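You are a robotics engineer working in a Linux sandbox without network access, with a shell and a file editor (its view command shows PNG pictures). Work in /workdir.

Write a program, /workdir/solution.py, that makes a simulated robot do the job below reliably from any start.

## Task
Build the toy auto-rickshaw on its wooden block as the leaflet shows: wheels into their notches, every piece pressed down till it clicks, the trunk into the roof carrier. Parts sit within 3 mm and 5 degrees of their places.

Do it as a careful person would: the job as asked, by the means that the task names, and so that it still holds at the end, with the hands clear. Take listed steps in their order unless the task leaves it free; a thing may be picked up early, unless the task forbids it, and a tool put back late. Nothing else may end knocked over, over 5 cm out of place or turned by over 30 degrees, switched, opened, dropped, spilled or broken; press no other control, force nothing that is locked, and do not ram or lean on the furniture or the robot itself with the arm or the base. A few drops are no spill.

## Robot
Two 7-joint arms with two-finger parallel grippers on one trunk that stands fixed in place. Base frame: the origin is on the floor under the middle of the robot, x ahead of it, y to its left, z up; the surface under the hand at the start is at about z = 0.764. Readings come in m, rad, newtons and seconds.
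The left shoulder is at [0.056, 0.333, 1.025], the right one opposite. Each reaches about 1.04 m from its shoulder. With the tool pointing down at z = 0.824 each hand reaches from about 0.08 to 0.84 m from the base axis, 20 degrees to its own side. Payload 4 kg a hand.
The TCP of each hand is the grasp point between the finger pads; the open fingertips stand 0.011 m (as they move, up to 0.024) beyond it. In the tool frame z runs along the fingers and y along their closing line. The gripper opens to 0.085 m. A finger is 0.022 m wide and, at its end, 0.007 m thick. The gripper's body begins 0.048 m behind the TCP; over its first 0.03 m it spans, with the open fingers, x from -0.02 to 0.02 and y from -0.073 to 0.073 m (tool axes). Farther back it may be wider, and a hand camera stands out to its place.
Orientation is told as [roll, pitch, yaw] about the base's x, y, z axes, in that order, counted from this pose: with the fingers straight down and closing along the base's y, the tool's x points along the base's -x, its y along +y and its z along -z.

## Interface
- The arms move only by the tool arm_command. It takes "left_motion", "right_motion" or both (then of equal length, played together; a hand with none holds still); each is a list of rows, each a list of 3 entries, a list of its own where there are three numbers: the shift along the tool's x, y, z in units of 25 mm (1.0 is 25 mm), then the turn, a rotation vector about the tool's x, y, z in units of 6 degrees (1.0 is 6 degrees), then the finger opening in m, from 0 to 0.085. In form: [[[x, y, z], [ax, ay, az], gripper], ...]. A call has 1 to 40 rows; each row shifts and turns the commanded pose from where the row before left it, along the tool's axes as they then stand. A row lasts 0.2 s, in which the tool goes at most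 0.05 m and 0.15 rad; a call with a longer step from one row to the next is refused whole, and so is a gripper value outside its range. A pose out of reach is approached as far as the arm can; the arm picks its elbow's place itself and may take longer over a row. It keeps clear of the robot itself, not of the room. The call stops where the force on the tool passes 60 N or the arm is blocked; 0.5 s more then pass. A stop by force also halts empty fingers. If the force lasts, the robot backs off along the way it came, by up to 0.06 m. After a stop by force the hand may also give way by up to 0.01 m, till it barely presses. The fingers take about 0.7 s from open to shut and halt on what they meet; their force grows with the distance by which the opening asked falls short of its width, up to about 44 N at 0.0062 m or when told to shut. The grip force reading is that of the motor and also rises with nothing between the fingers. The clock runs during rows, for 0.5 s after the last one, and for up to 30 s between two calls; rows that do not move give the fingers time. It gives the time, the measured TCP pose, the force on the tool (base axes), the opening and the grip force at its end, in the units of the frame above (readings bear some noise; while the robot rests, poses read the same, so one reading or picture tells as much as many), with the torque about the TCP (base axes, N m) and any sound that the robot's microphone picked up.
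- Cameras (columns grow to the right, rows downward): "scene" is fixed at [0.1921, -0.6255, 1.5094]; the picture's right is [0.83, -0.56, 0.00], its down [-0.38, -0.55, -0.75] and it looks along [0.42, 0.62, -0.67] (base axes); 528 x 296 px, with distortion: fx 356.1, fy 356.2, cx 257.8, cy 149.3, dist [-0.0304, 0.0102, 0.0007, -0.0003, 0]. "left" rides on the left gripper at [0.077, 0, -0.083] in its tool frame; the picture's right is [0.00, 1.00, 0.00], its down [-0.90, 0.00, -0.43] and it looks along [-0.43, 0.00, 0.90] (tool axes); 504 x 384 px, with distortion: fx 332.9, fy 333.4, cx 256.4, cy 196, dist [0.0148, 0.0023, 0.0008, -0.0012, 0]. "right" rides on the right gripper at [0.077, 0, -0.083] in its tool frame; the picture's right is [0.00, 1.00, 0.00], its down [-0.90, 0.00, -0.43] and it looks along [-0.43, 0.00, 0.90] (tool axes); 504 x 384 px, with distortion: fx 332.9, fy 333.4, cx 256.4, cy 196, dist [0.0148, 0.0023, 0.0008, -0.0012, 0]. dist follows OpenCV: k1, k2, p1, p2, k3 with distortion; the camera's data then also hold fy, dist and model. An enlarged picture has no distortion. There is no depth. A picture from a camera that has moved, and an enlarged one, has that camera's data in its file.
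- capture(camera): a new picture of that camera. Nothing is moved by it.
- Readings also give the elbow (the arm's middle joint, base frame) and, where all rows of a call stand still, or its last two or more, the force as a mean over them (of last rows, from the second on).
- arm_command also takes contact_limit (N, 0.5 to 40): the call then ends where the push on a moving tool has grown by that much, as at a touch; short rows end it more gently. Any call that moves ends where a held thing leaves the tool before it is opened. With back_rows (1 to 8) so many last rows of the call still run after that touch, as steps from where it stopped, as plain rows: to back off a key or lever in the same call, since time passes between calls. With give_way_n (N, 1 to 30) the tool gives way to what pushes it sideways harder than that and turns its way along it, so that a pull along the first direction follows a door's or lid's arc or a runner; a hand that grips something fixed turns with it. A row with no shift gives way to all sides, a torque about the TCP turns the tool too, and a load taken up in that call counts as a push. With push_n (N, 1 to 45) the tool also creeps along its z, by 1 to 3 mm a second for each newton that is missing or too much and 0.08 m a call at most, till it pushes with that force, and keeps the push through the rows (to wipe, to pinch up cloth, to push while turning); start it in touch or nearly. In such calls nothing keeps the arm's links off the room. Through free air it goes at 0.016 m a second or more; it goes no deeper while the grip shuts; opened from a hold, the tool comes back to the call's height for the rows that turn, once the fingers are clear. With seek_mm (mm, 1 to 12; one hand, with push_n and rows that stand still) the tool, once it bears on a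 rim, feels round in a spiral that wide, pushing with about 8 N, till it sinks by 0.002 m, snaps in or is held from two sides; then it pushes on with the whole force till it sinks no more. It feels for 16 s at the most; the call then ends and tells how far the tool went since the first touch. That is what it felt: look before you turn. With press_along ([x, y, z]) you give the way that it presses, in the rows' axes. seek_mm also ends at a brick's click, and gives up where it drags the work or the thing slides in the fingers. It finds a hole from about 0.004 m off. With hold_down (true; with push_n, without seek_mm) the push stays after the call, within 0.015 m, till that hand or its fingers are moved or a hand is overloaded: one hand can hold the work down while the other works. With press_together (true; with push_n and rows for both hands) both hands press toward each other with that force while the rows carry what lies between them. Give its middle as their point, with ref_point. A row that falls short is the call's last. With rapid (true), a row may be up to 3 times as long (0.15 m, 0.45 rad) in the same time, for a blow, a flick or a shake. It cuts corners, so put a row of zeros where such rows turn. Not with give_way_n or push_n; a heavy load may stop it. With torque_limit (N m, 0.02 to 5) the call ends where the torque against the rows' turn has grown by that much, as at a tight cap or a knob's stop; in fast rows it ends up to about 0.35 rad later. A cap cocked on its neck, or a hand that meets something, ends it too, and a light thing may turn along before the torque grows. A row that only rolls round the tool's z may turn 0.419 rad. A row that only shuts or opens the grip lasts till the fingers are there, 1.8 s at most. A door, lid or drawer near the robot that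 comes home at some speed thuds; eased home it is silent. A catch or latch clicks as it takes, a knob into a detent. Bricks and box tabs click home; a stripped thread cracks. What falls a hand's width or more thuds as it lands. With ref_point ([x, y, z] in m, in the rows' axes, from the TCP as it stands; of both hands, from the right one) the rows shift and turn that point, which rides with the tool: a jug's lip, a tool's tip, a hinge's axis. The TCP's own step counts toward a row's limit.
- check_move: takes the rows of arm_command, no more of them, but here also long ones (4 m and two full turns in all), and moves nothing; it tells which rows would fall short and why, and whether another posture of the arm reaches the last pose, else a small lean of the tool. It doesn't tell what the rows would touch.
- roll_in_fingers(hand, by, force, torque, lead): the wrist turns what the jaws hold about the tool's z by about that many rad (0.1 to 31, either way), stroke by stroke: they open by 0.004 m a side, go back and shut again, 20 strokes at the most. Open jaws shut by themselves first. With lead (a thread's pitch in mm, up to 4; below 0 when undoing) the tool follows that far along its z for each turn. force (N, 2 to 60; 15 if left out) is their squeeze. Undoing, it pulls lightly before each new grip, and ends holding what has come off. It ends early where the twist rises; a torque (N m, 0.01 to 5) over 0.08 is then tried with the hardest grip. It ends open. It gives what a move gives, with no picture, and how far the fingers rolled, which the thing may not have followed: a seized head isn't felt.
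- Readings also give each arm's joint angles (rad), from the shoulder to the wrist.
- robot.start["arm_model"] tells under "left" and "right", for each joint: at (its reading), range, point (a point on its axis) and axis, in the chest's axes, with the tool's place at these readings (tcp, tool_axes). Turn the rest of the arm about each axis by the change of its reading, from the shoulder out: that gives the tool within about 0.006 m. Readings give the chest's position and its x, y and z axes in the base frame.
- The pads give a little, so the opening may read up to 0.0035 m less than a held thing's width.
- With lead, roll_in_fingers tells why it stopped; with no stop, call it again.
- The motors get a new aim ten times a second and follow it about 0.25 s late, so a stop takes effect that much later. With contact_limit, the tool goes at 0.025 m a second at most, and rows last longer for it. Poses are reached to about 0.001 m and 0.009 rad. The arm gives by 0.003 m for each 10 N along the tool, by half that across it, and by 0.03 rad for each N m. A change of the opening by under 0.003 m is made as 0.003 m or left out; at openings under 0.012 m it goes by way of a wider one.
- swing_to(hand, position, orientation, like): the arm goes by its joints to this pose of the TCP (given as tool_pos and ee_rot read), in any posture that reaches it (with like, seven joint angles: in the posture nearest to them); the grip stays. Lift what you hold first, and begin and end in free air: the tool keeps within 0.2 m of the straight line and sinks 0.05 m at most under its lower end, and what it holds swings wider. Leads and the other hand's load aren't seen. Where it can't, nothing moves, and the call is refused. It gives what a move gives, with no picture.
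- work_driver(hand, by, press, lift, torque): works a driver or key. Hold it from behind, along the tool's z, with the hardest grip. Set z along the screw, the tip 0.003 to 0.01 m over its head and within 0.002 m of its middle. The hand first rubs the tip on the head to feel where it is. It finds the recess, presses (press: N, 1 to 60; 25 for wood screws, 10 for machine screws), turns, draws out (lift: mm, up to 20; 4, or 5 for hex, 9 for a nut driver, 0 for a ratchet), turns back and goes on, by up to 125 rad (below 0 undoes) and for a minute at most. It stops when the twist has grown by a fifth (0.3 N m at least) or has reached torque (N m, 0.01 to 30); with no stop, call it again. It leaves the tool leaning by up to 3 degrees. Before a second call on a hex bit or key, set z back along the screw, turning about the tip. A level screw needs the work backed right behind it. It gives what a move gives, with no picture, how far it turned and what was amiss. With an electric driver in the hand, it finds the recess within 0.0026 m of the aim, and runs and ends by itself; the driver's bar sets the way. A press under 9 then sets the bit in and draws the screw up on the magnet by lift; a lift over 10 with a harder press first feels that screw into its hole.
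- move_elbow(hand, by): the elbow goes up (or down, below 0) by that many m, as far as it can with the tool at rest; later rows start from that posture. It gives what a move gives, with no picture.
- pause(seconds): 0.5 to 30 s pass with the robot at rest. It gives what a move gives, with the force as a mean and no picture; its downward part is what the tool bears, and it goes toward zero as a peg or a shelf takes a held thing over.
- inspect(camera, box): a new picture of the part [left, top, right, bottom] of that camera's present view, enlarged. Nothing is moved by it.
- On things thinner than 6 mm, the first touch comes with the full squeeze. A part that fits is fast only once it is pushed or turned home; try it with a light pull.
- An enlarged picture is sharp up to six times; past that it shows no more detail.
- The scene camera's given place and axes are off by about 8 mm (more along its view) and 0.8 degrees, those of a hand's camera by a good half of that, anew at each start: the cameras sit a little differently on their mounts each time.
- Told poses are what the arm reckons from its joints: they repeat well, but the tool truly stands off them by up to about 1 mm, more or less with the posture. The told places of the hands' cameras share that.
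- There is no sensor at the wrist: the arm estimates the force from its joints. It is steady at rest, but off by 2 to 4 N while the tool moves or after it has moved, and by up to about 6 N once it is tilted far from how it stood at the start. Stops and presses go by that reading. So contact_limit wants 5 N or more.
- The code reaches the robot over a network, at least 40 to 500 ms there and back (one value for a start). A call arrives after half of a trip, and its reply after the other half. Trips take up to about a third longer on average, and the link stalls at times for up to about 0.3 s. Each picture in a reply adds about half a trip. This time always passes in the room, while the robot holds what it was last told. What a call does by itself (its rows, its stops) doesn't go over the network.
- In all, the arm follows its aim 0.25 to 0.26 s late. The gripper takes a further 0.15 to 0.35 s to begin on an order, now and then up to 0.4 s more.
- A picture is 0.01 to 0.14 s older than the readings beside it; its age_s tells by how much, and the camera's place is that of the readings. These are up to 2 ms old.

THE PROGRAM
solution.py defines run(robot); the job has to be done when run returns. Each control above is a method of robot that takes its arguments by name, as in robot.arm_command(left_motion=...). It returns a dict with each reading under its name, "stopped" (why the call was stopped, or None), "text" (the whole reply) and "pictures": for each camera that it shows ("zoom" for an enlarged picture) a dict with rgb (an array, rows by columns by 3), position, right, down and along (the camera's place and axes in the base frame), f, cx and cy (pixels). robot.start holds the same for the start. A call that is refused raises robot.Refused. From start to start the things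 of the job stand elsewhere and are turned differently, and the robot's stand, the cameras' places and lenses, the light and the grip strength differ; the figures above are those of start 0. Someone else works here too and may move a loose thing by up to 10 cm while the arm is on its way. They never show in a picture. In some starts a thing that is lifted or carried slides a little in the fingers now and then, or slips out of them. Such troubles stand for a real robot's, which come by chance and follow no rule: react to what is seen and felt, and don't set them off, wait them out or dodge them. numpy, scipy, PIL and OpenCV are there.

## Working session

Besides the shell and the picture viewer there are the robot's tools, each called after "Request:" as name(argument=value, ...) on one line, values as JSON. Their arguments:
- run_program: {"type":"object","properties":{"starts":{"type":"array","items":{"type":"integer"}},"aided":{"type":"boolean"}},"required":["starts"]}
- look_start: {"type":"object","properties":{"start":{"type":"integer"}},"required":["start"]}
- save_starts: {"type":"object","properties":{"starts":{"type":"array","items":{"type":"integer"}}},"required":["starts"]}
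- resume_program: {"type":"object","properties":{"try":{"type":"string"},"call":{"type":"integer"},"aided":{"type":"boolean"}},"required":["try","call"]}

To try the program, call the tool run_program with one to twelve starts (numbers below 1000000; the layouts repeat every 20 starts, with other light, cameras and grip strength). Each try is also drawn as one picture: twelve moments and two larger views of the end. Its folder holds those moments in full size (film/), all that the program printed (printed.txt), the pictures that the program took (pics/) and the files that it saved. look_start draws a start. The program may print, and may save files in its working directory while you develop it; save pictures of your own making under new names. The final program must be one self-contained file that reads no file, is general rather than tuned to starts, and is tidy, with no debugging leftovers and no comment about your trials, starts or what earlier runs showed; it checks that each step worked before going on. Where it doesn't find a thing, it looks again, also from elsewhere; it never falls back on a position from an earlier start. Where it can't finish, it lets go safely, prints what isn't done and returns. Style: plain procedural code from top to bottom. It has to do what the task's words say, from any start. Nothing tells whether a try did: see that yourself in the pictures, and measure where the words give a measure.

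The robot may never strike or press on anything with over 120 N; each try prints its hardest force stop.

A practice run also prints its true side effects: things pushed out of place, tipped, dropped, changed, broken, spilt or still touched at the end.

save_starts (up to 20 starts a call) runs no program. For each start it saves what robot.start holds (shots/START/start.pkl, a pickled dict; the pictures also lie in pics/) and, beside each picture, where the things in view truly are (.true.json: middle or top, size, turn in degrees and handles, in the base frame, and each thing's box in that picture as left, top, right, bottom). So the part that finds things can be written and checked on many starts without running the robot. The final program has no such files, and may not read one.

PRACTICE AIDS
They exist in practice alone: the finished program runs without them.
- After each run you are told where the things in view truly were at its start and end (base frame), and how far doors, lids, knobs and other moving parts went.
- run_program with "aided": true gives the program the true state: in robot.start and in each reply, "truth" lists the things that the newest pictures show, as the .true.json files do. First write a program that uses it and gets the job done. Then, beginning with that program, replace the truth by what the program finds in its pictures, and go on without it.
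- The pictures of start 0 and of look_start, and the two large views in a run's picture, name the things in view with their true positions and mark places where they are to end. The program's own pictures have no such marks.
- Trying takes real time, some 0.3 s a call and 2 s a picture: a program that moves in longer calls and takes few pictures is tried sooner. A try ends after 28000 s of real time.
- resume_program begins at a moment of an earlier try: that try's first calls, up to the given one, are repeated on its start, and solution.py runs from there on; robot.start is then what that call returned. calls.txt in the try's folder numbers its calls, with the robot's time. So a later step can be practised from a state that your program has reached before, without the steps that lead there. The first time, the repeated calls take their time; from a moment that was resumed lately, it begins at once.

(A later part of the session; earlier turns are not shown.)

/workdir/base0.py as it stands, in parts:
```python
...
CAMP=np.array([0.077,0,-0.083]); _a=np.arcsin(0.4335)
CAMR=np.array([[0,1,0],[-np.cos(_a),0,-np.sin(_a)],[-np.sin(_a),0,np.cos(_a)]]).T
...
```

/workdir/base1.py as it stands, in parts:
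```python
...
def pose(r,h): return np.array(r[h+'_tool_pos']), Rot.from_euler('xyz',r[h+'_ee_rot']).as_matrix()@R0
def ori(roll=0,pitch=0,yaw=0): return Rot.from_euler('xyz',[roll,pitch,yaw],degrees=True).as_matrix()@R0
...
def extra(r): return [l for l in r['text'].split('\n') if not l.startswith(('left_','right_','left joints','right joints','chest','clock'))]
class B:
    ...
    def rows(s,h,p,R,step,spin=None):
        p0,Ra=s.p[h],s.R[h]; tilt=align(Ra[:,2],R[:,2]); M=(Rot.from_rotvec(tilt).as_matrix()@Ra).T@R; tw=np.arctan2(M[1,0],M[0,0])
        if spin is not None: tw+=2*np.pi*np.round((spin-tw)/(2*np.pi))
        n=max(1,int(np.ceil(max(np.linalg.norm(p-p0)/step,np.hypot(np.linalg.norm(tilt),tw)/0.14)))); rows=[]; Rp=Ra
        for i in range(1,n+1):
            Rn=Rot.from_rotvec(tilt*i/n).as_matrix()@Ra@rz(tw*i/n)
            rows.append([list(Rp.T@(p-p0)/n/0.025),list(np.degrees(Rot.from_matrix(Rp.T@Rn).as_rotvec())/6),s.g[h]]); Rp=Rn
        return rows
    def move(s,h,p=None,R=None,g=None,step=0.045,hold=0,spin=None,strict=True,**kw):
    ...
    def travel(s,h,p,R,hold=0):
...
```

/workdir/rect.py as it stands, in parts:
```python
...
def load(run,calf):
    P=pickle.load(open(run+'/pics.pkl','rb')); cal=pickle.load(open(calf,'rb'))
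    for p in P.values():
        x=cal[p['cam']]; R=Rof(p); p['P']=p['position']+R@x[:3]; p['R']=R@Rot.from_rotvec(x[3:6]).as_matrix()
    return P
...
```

View /workdir/pics/m1.png

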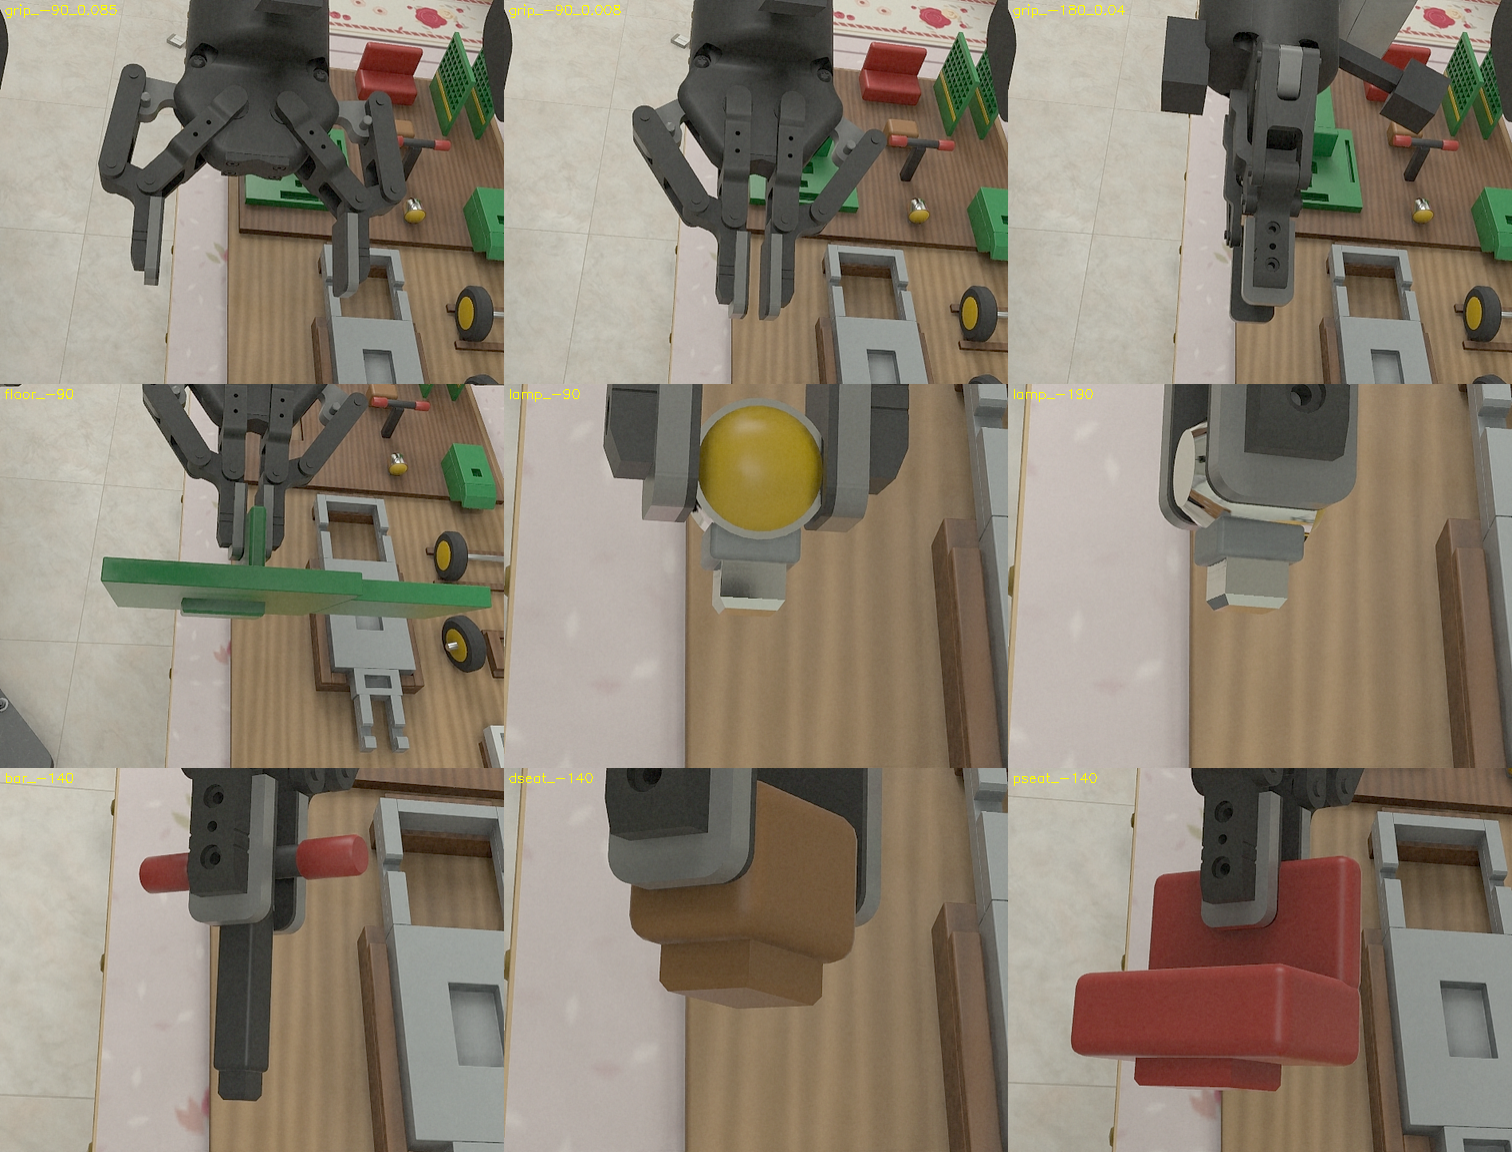

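View /workdir/pics/m2.png

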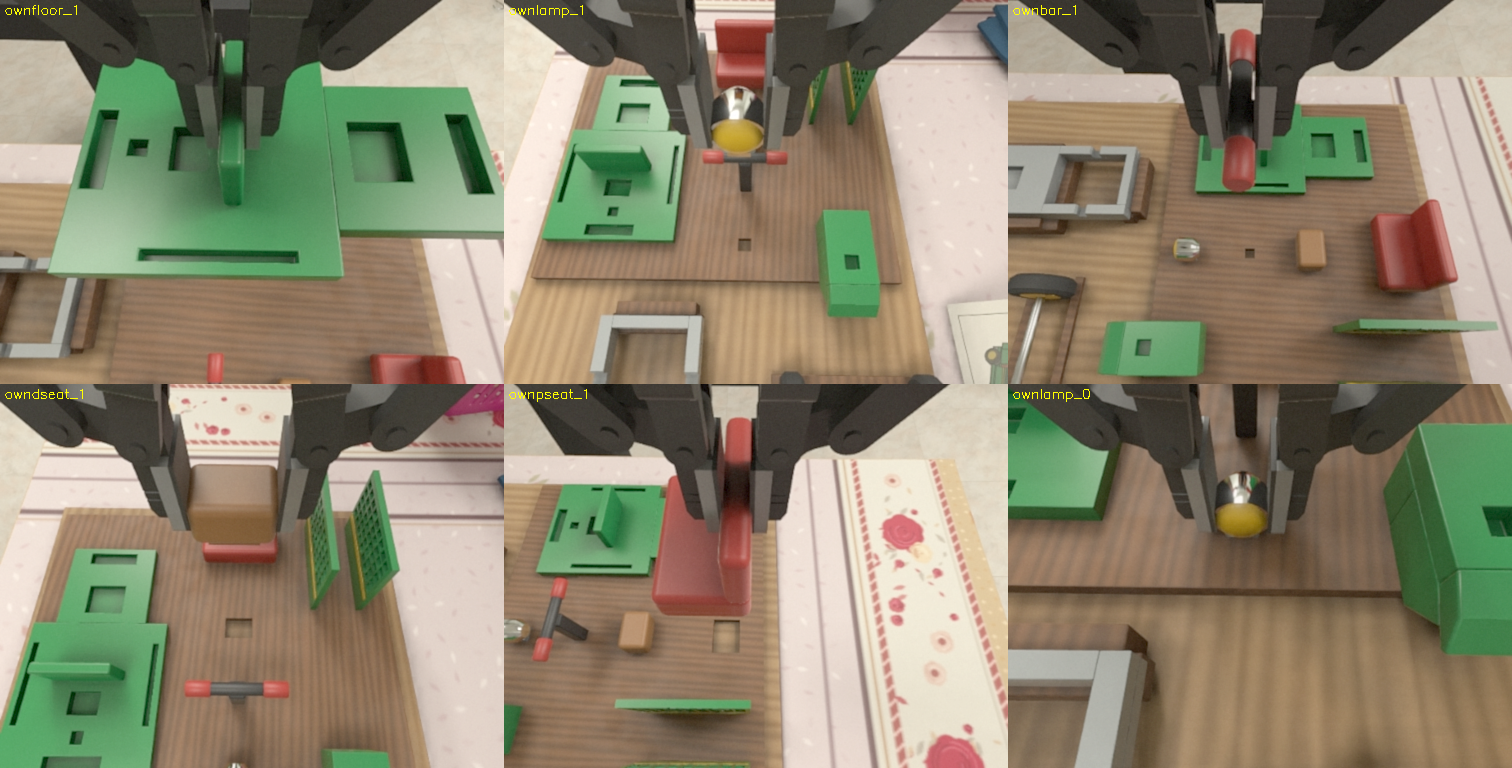

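```bash
cd /workdir
sed -i 's/        p0,Ra=s.p\[h\],s.R\[h\]; tilt/        p0,Ra=pose(s.r,h); tilt/' base1.py
cat base1.py > solution.py; cat >> solution.py <<'E'
def run(robot):
    b=B(robot); h='left'
    V=np.array([0.59,0.055,0.805])
    def v(x,y,z): return V+np.array([y,-x,z])/1000
    G=[('axle',(0.735,0.121,0.809),180,0.03,(0.735,0.121,0.797),v(-85.5,0,-4)),
       ('floor',(0.54,0.308,0.826),180,0.03,(0.54,0.295,0.78),v(0,0,0)),
       ('mud',(0.735,0.240,0.818),90,0.055,(0.735,0.248,0.78),v(66,0,0)),
       ('lamp',(0.655,0.239,0.810),90,0.04,(0.655,0.24,0.78),v(96.5,0,36)),
       ('dseat',(0.655,0.35,0.809),90,0.05,(0.655,0.35,0.78),v(7,0,10)),
       ('pseat',(0.655,0.448,0.839),180,0.03,(0.655,0.43,0.78),v(-76,0,10)),
       ('bar',(0.655,0.295,0.839),180,0.03,(0.655,0.295,0.78),v(30,0,10))]
    b.travel('right',[0.40,-0.4,1.1],ori(0,0,-120)); b.travel(h,[0.5,0.3,1.0],ori(0,0,150))
    for n,p,yaw,g,a,t in G:
        p=np.array(p); up=np.array([0,0,0.09]); q=p-np.array(a)+t
        b.travel(h,p+up,ori(0,0,yaw)); b.move(h,p+[0,0,0.03],g=g,hold=1); r=b.move(h,p,step=0.015,hold=1)
        print(n,'at',np.round((pose(r,h)[0]-p)*1000,1)); r=b.move(h,g=0.0); print('  grip',r[h+'_gripper_width'],np.round((pose(r,h)[0]-p)*1000,1))
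        b.move(h,p+up); b.travel(h,q+[0,0,0.06],ori(0,0,yaw)); r=b.move(h,q+[0,0,0.009],hold=1); print('  hover',np.round((pose(r,h)[0]-q)*1000,1),r[h+'_wrist_force'])
        for z in ([6,3,0,-1,-2,-3] if n=='axle' else [6,4,2,0,-2,-4,-6,-8,-10,-12]):
            r=b.move(h,q+[0,0,z/1000],strict=False); print('   ',z,np.round((pose(r,h)[0]-q)*1000,1),r[h+'_wrist_force'],r[h+'_moment'],extra(r))
            if any('click' in e for e in extra(r)) or r[h+'_wrist_force'][2]>42: break
        r=b.move(h,pose(r,h)[0],hold=1,strict=False);print('    same',np.round((pose(r,h)[0]-q)*1000,1),r[h+'_wrist_force'])
        r=b.move(h,q+[0,0,0.002],strict=False); print('    pull',np.round((pose(r,h)[0]-q)*1000,1),r[h+'_wrist_force'],extra(r))
        b.move(h,g=g,strict=False); b.move(h,q+up)
    b.travel(h,[0.5,0.3,1.0],ori(0,0,150))
E
```

```text
(no output)
```

Request:
run_program(starts=[13,33])

```text
start 13: the program crashed; ended at 55 s after 45 calls; force stops 0; side effects: none; picture: runs/010_start13/film.png
truly, at the start (base frame, m): rear axle middle [0.735, 0.121, 0.797], turned -90.0 degrees; front wheel middle [0.679, 0.034, 0.797], turned -75.0 degrees; toy trunk middle [0.604, -0.375, 0.782], turned -173.0 degrees; toy floor middle [0.54, 0.33, 0.798], turned -90.0 degrees; front mudguard middle [0.735, 0.22, 0.794], turned -90.0 degrees; toy headlamp middle [0.655, 0.239, 0.789], turned -90.0 degrees; passenger seat middle [0.655, 0.432, 0.804], turned -90.0 degrees; driver seat middle [0.655, 0.35, 0.788], turned -90.0 degrees; toy handlebar middle [0.655, 0.295, 0.806], turned -90.0 degrees; front cowl middle [0.715, -0.225, 0.801], turned -90.0 degrees; toy windscreen middle [0.715, -0.175, 0.796], turned -90.0 degrees; rear shell middle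 [0.715, -0.309, 0.821], turned -90.0 degrees; grille door middle [0.76, 0.41, 0.817], turned -90.0 degrees; grille door middle [0.72, 0.41, 0.817], turned -90.0 degrees; toy canopy middle [0.54, -0.223, 0.792], turned -90.0 degrees; roof carrier middle [0.715, -0.075, 0.783], turned -90.0 degrees
truly, at the end (base frame, m): rear axle middle [0.59, 0.14, 0.8], turned -90.0 degrees; front wheel middle [0.68, 0.029, 0.797], turned -75.0 degrees; toy trunk middle [0.604, -0.375, 0.782], turned -173.0 degrees; toy floor middle [0.59, 0.09, 0.824], turned -90.0 degrees; front mudguard middle [0.735, 0.22, 0.794], turned -90.0 degrees; toy headlamp middle [0.655, 0.239, 0.789], turned -90.0 degrees; passenger seat middle [0.655, 0.432, 0.804], turned -90.0 degrees; driver seat middle [0.655, 0.35, 0.788], turned -90.0 degrees; toy handlebar middle [0.655, 0.295, 0.806], turned -90.0 degrees; front cowl middle [0.715, -0.225, 0.801], turned -90.0 degrees; toy windscreen middle [0.715, -0.175, 0.796], turned -90.0 degrees; rear shell middle [0.715, -0.309, 0.821], turned -90.0 degrees; grille door middle [0.76, 0.41, 0.817], turned -90.0 degrees; grille door middle [0.72, 0.41, 0.817], turned -90.0 degrees; toy canopy middle [0.54, -0.223, 0.792], turned -90.0 degrees; roof carrier middle [0.715, -0.075, 0.783], turned -90.0 degrees
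axle at [ 0.1 -0.7  0.3]
  grip 0.0067 [-0.6  0.5 -0.7]
  hover [-0.4 -0.4  8.9] [-0.9, 1.6, -1.6]
    6 [-0.1  0.2  5.4] [-0.4, 1.2, -1.9] [-0.16, 0.16, -0.06] []
    3 [0.6 0.  3.1] [-0.6, 1.9, -1.1] [-0.35, 0.12, 0.06] []
    0 [ 0.5 -0.1  1. ] [-1.3, 1.6, -0.9] [-0.52, -0.09, -0.02] []
    -1 [-0.4 -0.3 -1.5] [-1.1, 1.4, -1.8] [-0.38, -0.13, 0.18] []
    -2 [ 0.1  0.4 -1.5] [-0.8, 0.6, -1.8] [-0.38, -0.16, 0.08] []
    -3 [ 0.1  0.4 -1.4] [-0.9, 1.9, 2.5] [-0.32, -0.03, -0.11] []
    same [ 0.   0.2 -1.5] [-0.6, 1.8, 2.3]
    pull [-0.1  0.1  0.2] [-0.9, 1.1, -2.0] []
floor at [ 0.9  0.3 -0.4]
  grip 0.0081 [-0.1 -0.5  1.1]
  hover [ 0.3 -0.9  8.7] [-0.4, 0.5, -0.2]
    6 [-0.6  0.1  5.9] [-0.5, 0.6, -0.1] [-0.16, 0.05, 0.03] []
    4 [1.1 0.6 4.4] [-0.5, -0.4, 0.3] [-0.04, 0.01, 0.11] []
    2 [-0.3 -0.4  2.5] [-0.2, -0.1, 0.5] [-0.24, -0.11, -0.18] []
    0 [-0.1 -0.5  2.2] [-1.0, 0.2, 3.3] [-0.23, -0.03, -0.18] []
    -2 [ 0.4 -0.4  1.2] [-1.3, 0.4, 8.6] [-0.49, 0.35, 0.01] ['heard: snap']
    -4 [ 0.4 -0.4  1.2] [-4.3, 1.6, 17.1] [-0.39, 0.48, 0.01] []
    -6 [ 0.4 -0.4  1.2] [-6.1, 2.2, 27.3] [-0.32, 0.62, 0.02] []
    -8 [ 0.4 -0.4  1. ] [-10.9, 4.8, 40.4] [-0.27, 0.5, 0.05] []
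    -10 [ 1.9 -0.5 -5.1] [-11.0, 5.8, 47.3] [0.04, 0.05, 0.09] []
    same [ 2.  -0.5 -5.1] [-10.3, 5.1, 46.5]
    pull [ 1.9 -0.5 -5.1] [-3.0, 2.0, 34.6] []
left [0.59  0.068 0.941] err [ -3.6   2.  -25.4] [0.46 1.03 0.01] [] dt 1.2 F [0.5, 1.2, -1.9] q [0.538, 0.761, 0.161, 1.152, -0.112, 1.236, -0.384]
Traceback (most recent call last):
  File "solution.py", line 119, in run
    b.move(h,g=g,strict=False); b.move(h,q+up)
                                ~~~~~~^^^^^^^^
  File "solution.py", line 61, in move
    if strict: s.save(); raise SystemError('move failed')
                         ^^^^^^^^^^^^^^^^^^^^^^^^^^^^^^^^
SystemError: move failed

start 33: the program crashed; ended at 58 s after 45 calls; force stops 0; side effects: none; picture: runs/010_start33/film.png
truly, at the start (base frame, m): rear axle middle [0.735, 0.121, 0.797], turned -90.0 degrees; front wheel middle [0.679, 0.034, 0.797], turned -75.0 degrees; toy trunk middle [0.604, -0.375, 0.782], turned -173.0 degrees; toy floor middle [0.54, 0.33, 0.798], turned -90.0 degrees; front mudguard middle [0.735, 0.22, 0.794], turned -90.0 degrees; toy headlamp middle [0.655, 0.239, 0.789], turned -90.0 degrees; passenger seat middle [0.655, 0.432, 0.804], turned -90.0 degrees; driver seat middle [0.655, 0.35, 0.788], turned -90.0 degrees; toy handlebar middle [0.655, 0.295, 0.806], turned -90.0 degrees; front cowl middle [0.715, -0.225, 0.801], turned -90.0 degrees; toy windscreen middle [0.715, -0.175, 0.796], turned -90.0 degrees; rear shell middle [0.715, -0.309, 0.821], turned -90.0 degrees; grille door middle [0.76, 0.41, 0.817], turned -90.0 degrees; grille door middle [0.72, 0.41, 0.817], turned -90.0 degrees; toy canopy middle [0.54, -0.223, 0.792], turned -90.0 degrees; roof carrier middle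 [0.715, -0.075, 0.783], turned -90.0 degrees
truly, at the end (base frame, m): rear axle middle [0.589, 0.141, 0.8], turned -90.0 degrees; front wheel middle [0.68, 0.029, 0.797], turned -75.0 degrees; toy trunk middle [0.604, -0.375, 0.782], turned -173.0 degrees; toy floor middle [0.589, 0.091, 0.824], turned -90.0 degrees; front mudguard middle [0.735, 0.22, 0.794], turned -90.0 degrees; toy headlamp middle [0.655, 0.239, 0.789], turned -90.0 degrees; passenger seat middle [0.655, 0.432, 0.804], turned -90.0 degrees; driver seat middle [0.655, 0.35, 0.788], turned -90.0 degrees; toy handlebar middle [0.655, 0.295, 0.806], turned -90.0 degrees; toy windscreen middle [0.715, -0.175, 0.796], turned -90.0 degrees; rear shell middle [0.715, -0.309, 0.821], turned -90.0 degrees; grille door middle [0.76, 0.41, 0.817], turned -90.0 degrees; grille door middle [0.72, 0.41, 0.817], turned -90.0 degrees; toy canopy middle [0.54, -0.223, 0.792], turned -90.0 degrees; roof carrier middle [0.715, -0.075, 0.783], turned -90.0 degrees; toy frame middle [0.589, 0.059, 0.797], turned -90.0 degrees
axle at [ 0.2  0.2 -0.7]
  grip 0.0068 [ 0.4 -0.3  0.8]
  hover [-0.4  0.2  9. ] [-0.6, 0.5, -1.6]
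    6 [0.1 0.5 7.6] [0.3, 0.4, -0.8] [-0.04, 0.01, -0.01] []
    3 [ 0.7 -0.4  2.1] [0.6, 0.5, -1.5] [-0.02, 0.17, 0.08] []
    0 [-0.8  0.   0.2] [0.7, -0.6, -1.0] [0.14, 0.13, -0.02] []
    -1 [0.3 0.1 0.3] [-0.1, 0.0, 1.8] [0.06, -0.04, 0.08] []
    -2 [0.4 0.1 0.3] [-1.4, 0.8, 6.0] [0.09, -0.11, 0.12] []
    -3 [ 0.7 -0.1  0.3] [-2.0, 0.3, 10.5] [0.12, -0.2, 0.13] []
    same [1.  0.  0.2] [0.3, 0.3, 8.2]
    pull [ 0.8 -0.1  0.2] [1.4, 0.4, 5.0] []
floor at [0.  0.5 0.2]
  grip 0.0079 [-0.1  0.4  0.3]
  hover [0.  0.1 9.8] [-0.7, 0.0, -2.1]
    6 [-0.3  0.6  5.8] [-0.7, -0.1, -2.7] [0.06, -0.06, 0.03] []
    4 [ 0.4 -0.3  4.9] [-0.1, 0.5, -1.8] [0.1, 0.11, 0.02] []
    2 [-0.2 -0.1  1.8] [0.3, -0.2, -0.7] [0.09, 0.02, 0.15] []
    0 [-0.3 -0.4  1.5] [-0.6, 0.5, 2.2] [0.12, 0.07, 0.1] []
    -2 [ 0.1 -0.2  0.4] [-1.9, -0.1, 4.8] [-0.09, 0.25, 0.02] ['heard: snap']
    -4 [ 0.2 -0.2  0.3] [-4.0, 0.8, 11.2] [-0.06, 0.36, 0.02] []
    -6 [ 0.2 -0.2  0.3] [-5.6, 2.6, 21.1] [0.07, 0.53, -0.01] []
    -8 [ 0.2 -0.2  0.3] [-8.5, 3.4, 33.0] [0.13, 0.69, 0.02] []
    -10 [ 0.1 -0.2  0.1] [-14.2, 6.2, 47.9] [0.19, 0.65, 0.02] []
    same [ 0.1 -0.2  0.1] [-14.1, 6.1, 47.6]
    pull [ 0.2 -0.3  0.1] [-13.3, 5.7, 44.7] []
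left [0.59  0.068 0.941] err [ -0.8   1.6 -38. ] [-0.29  0.46 -0.  ] ['stopped in row 3 (left hand): the held thing left the tool; the commanded pose is now the measured one'] dt 1.3 F [-0.4, 0.2, -0.2] q [0.529, 0.778, 0.147, 1.161, -0.106, 1.21, -0.391]
Traceback (most recent call last):
  File "solution.py", line 119, in run
    b.move(h,g=g,strict=False); b.move(h,q+up)
                                ~~~~~~^^^^^^^^
  File "solution.py", line 61, in move
    if strict: s.save(); raise SystemError('move failed')
                         ^^^^^^^^^^^^^^^^^^^^^^^^^^^^^^^^
SystemError: move failed
```

```bash
cd /workdir; ls -ld --time-style=full-iso runs/01*; cat runs/010_start13/printed.txt | cut -c1-200
```

```text
drwxr-xr-x 4 agent agent 4096 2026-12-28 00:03:36.223964075 +0000 runs/010_start13
drwxr-xr-x 4 agent agent 4096 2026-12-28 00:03:50.535963432 +0000 runs/010_start33
axle at [ 0.1 -0.7  0.3]
  grip 0.0067 [-0.6  0.5 -0.7]
  hover [-0.4 -0.4  8.9] [-0.9, 1.6, -1.6]
    6 [-0.1  0.2  5.4] [-0.4, 1.2, -1.9] [-0.16, 0.16, -0.06] []
    3 [0.6 0.  3.1] [-0.6, 1.9, -1.1] [-0.35, 0.12, 0.06] []
    0 [ 0.5 -0.1  1. ] [-1.3, 1.6, -0.9] [-0.52, -0.09, -0.02] []
    -1 [-0.4 -0.3 -1.5] [-1.1, 1.4, -1.8] [-0.38, -0.13, 0.18] []
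    -2 [ 0.1  0.4 -1.5] [-0.8, 0.6, -1.8] [-0.38, -0.16, 0.08] []
    -3 [ 0.1  0.4 -1.4] [-0.9, 1.9, 2.5] [-0.32, -0.03, -0.11] []
    same [ 0.   0.2 -1.5] [-0.6, 1.8, 2.3]
    pull [-0.1  0.1  0.2] [-0.9, 1.1, -2.0] []
floor at [ 0.9  0.3 -0.4]
  grip 0.0081 [-0.1 -0.5  1.1]
  hover [ 0.3 -0.9  8.7] [-0.4, 0.5, -0.2]
    6 [-0.6  0.1  5.9] [-0.5, 0.6, -0.1] [-0.16, 0.05, 0.03] []
    4 [1.1 0.6 4.4] [-0.5, -0.4, 0.3] [-0.04, 0.01, 0.11] []
    2 [-0.3 -0.4  2.5] [-0.2, -0.1, 0.5] [-0.24, -0.11, -0.18] []
    0 [-0.1 -0.5  2.2] [-1.0, 0.2, 3.3] [-0.23, -0.03, -0.18] []
    -2 [ 0.4 -0.4  1.2] [-1.3, 0.4, 8.6] [-0.49, 0.35, 0.01] ['heard: snap']
    -4 [ 0.4 -0.4  1.2] [-4.3, 1.6, 17.1] [-0.39, 0.48, 0.01] []
    -6 [ 0.4 -0.4  1.2] [-6.1, 2.2, 27.3] [-0.32, 0.62, 0.02] []
    -8 [ 0.4 -0.4  1. ] [-10.9, 4.8, 40.4] [-0.27, 0.5, 0.05] []
    -10 [ 1.9 -0.5 -5.1] [-11.0, 5.8, 47.3] [0.04, 0.05, 0.09] []
    same [ 2.  -0.5 -5.1] [-10.3, 5.1, 46.5]
    pull [ 1.9 -0.5 -5.1] [-3.0, 2.0, 34.6] []
left [0.59  0.068 0.941] err [ -3.6   2.  -25.4] [0.46 1.03 0.01] [] dt 1.2 F [0.5, 1.2, -1.9] q [0.538, 0.761, 0.161, 1.152, -0.112, 1.236, -0.384]
Traceback (most recent call last):
  File "solution.py", line 119, in run
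    b.move(h,g=g,strict=False); b.move(h,q+up)
                                ~~~~~~^^^^^^^^
  File "solution.py", line 61, in move
    if strict: s.save(); raise SystemError('move failed')
                         ^^^^^^^^^^^^^^^^^^^^^^^^^^^^^^^^
SystemError: move failed
```

```bash
cd /workdir
python3 - <<'E'
from base0 import *
np.set_printoptions(precision=2,suppress=True,linewidth=150)
P=pickle.load(open('runs/007_start13/pics.pkl','rb'))
C={'Lfloor':[0.54,0.33,0.79],'Llamp':[0.655,0.33,0.79],'Lmud':[0.72,0.17,0.79],'Rframe':[0.62,0.04,0.79],'Rcarrier':[0.715,-0.19,0.79],'Rcanopy':[0.56,-0.27,0.79]}
ks=list(P)
for i,k in enumerate(ks):
    if not k.startswith('cap'): continue
    _,n,pi,ya=k.split('_'); R=ori(0,int(pi),int(ya)); v=np.array([0,(150-196)/333,1]); v/=np.linalg.norm(v)
    t=np.array(C[n])-R@(CAMP+CAMR@v*0.34); o=[]
    for p in (P[k],P[ks[i+1]],P[ks[i+2]]):
        Rc=np.array([p['right'],p['down'],p['along']]).T
        o+=[R.T@(p['position']-t)*1000,np.degrees(Rot.from_matrix((R@CAMR).T@Rc).as_rotvec())]
    print(k[4:].ljust(18),*o[:2],*o[4:])
P=pickle.load(open('runs/009_start13/pics.pkl','rb'))
for k,p in list(P.items())[5:20]:
    t,R=pose(p['reading'],p['cam']); Rc=np.array([p['right'],p['down'],p['along']]).T
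    print(k.ljust(14),p['cam'].ljust(6),R.T@(p['position']-t)*1000,np.degrees(Rot.from_matrix((R@CAMR).T@Rc).as_rotvec()))
E
```

```text
Lfloor_-25_20      [ 77.62   0.23 -83.54] [ 0.23 -0.02 -0.18] [ 77.59   0.32 -83.53] [ 0.23 -0.01 -0.18]
Lfloor_-25_90      [ 76.46   0.8  -82.45] [ 0.33 -0.    0.08] [ 76.46   0.8  -82.45] [0.32 0.   0.08]
Lfloor_20_150      [ 76.43   0.22 -82.83] [ 0.21  0.12 -0.14] [ 76.43   0.22 -82.83] [ 0.21  0.11 -0.14]
Lfloor_-5_180      [ 76.21  -0.   -82.95] [ 0.21  0.18 -0.12] [ 76.22  -0.   -82.86] [ 0.21  0.18 -0.12]
Lfloor_-25_270     [ 76.88  -1.   -83.2 ] [ 0.41  0.04 -0.05] [ 76.88  -1.   -83.2 ] [ 0.42  0.04 -0.04]
Lfloor_20_270      [ 76.97  -0.7  -82.31] [-0.    0.03 -0.14] [ 77.    -0.7  -82.41] [-0.    0.03 -0.14]
Lfloor_-25_340     [ 78.1   -0.11 -83.11] [ 0.09  0.06 -0.04] [ 78.1   -0.11 -83.11] [ 0.09  0.06 -0.04]
Llamp_-25_340      [ 77.22   0.03 -83.36] [0.28 0.02 0.15] [ 77.26   0.03 -83.27] [0.28 0.02 0.15]
Llamp_20_270       [ 77.43  -1.2  -83.  ] [ 0.05  0.11 -0.14] [ 77.43  -1.2  -83.  ] [ 0.06  0.1  -0.14]
Llamp_-25_270      [ 76.78  -0.6  -82.71] [0.18 0.07 0.03] [ 76.78  -0.6  -82.71] [0.18 0.07 0.03]
Llamp_20_150       [ 76.3   -0.08 -83.3 ] [0.36 0.15 0.02] [ 76.3   -0.08 -83.3 ] [0.36 0.14 0.02]
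Llamp_-25_90       [ 76.2    0.8  -82.77] [ 0.39  0.1  -0.17] [ 76.24   0.8  -82.68] [ 0.38  0.11 -0.17]
Llamp_-25_20       [ 77.32   0.5  -83.19] [ 0.21  0.   -0.12] [ 77.32   0.5  -83.19] [ 0.2   0.   -0.12]
Lmud_-25_20        [ 76.87   0.5  -83.41] [ 0.18 -0.01 -0.13] [ 76.91   0.5  -83.32] [ 0.19 -0.01 -0.13]
Lmud_20_150        [ 76.03   0.43 -83.4 ] [ 0.3  -0.05  0.09] [ 76.03   0.43 -83.4 ] [ 0.3  -0.05  0.09]
Lmud_-25_270       [ 77.24  -1.   -82.92] [ 0.06  0.09 -0.04] [ 77.24  -1.   -82.92] [ 0.06  0.09 -0.04]
Lmud_-25_340       [ 77.55  -0.38 -83.29] [ 0.19 -0.02 -0.06] [ 77.51  -0.38 -83.38] [ 0.19 -0.01 -0.06]
Rframe_-25_-20     [ 75.72   0.64 -83.32] [0.18 0.01 0.04] [ 75.72   0.64 -83.32] [0.18 0.01 0.03]
Rframe_20_-150     [ 78.61  -0.15 -83.21] [ 0.29 -0.07 -0.13] [ 78.61  -0.15 -83.21] [ 0.29 -0.07 -0.13]
Rframe_-25_-270    [ 75.98  -1.   -83.  ] [ 0.3  -0.04 -0.2 ] [ 75.94  -1.1  -83.09] [ 0.29 -0.04 -0.2 ]
Rframe_-25_-340    [ 75.04   0.98 -82.89] [ 0.31 -0.19 -0.03] [ 75.04   0.98 -82.89] [ 0.31 -0.19 -0.03]
Rcarrier_-25_-340  [ 75.37  -0.43 -83.38] [ 0.38  0.21 -0.2 ] [ 75.37  -0.43 -83.38] [ 0.38  0.21 -0.2 ]
Rcarrier_-25_-270  [ 75.77  -1.4  -83.23] [ 0.22  0.01 -0.29] [ 75.81  -1.4  -83.14] [ 0.22  0.01 -0.29]
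Rcarrier_20_-150   [ 77.76   0.43 -83.2 ] [0.42 0.04 0.08] [ 77.76   0.43 -83.2 ] [0.42 0.04 0.08]
Rcarrier_-25_-20   [ 75.82   1.72 -83.04] [ 0.04 -0.02  0.32] [ 75.82   1.72 -83.04] [ 0.04 -0.01  0.32]
Rcanopy_-25_-20    [ 75.82   1.34 -82.71] [ 0.18 -0.22 -0.02] [ 75.78   1.34 -82.8 ] [ 0.18 -0.22 -0.02]
Rcanopy_-25_-90    [ 77.08   1.1  -83.73] [ 0.33  0.14 -0.12] [ 77.08   1.1  -83.73] [ 0.33  0.14 -0.12]
Rcanopy_20_-150    [ 77.7   -0.38 -83.01] [ 0.36  0.07 -0.2 ] [ 77.65  -0.43 -83.13] [ 0.36  0.07 -0.2 ]
Rcanopy_-5_-180    [ 78.21  -0.5  -84.13] [ 0.37 -0.18 -0.02] [ 78.22  -0.5  -84.03] [ 0.37 -0.18 -0.02]
Rcanopy_-25_-270   [ 75.77  -1.2  -83.23] [ 0.13  0.18 -0.19] [ 75.73  -1.2  -83.32] [ 0.13  0.18 -0.2 ]
Rcanopy_20_-270    [ 76.59  -1.3  -83.62] [ 0.05 -0.   -0.03] [ 76.59  -1.3  -83.62] [ 0.05 -0.   -0.03]
Rcanopy_-25_-340   [ 75.08  -0.15 -83.02] [ 0.29  0.1  -0.1 ] [ 75.08  -0.15 -83.02] [ 0.28  0.1  -0.1 ]
grip_-180_0.008 right  [ 76.22  -1.29 -82.82] [ 0.17 -0.01 -0.09]
ownfloor_0     left   [ 76.45  -0.51 -82.93] [0.29 0.08 0.04]
ownfloor_1     left   [ 76.13  -0.11 -82.95] [0.28 0.08 0.01]
floor_-90      right  [ 76.22  -1.29 -82.82] [ 0.17 -0.01 -0.08]
floor_-140     right  [ 76.22  -1.29 -82.82] [ 0.17 -0.01 -0.09]
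floor_-190     right  [ 76.22  -1.29 -82.82] [ 0.17 -0.01 -0.09]
ownfloor_2     left   [ 76.35  -0.16 -82.96] [0.16 0.01 0.04]
ownlamp_0      left   [ 76.4    0.76 -82.8 ] [ 0.23 -0.06 -0.09]
ownlamp_1      left   [ 76.9    0.76 -82.6 ] [ 0.23 -0.06 -0.07]
lamp_-90       right  [ 76.32  -1.29 -82.84] [ 0.17 -0.01 -0.09]
lamp_-140      right  [ 76.22  -1.19 -82.84] [ 0.17 -0.01 -0.09]
lamp_-190      right  [ 76.22  -1.19 -82.84] [ 0.17 -0.01 -0.09]
ownlamp_2      left   [ 76.32  -0.55 -82.99] [0.25 0.03 0.05]
ownbar_0       left   [ 76.08  -0.12 -83.02] [0.34 0.06 0.  ]
ownbar_1       left   [ 75.88  -0.42 -83.13] [0.34 0.04 0.01]
```

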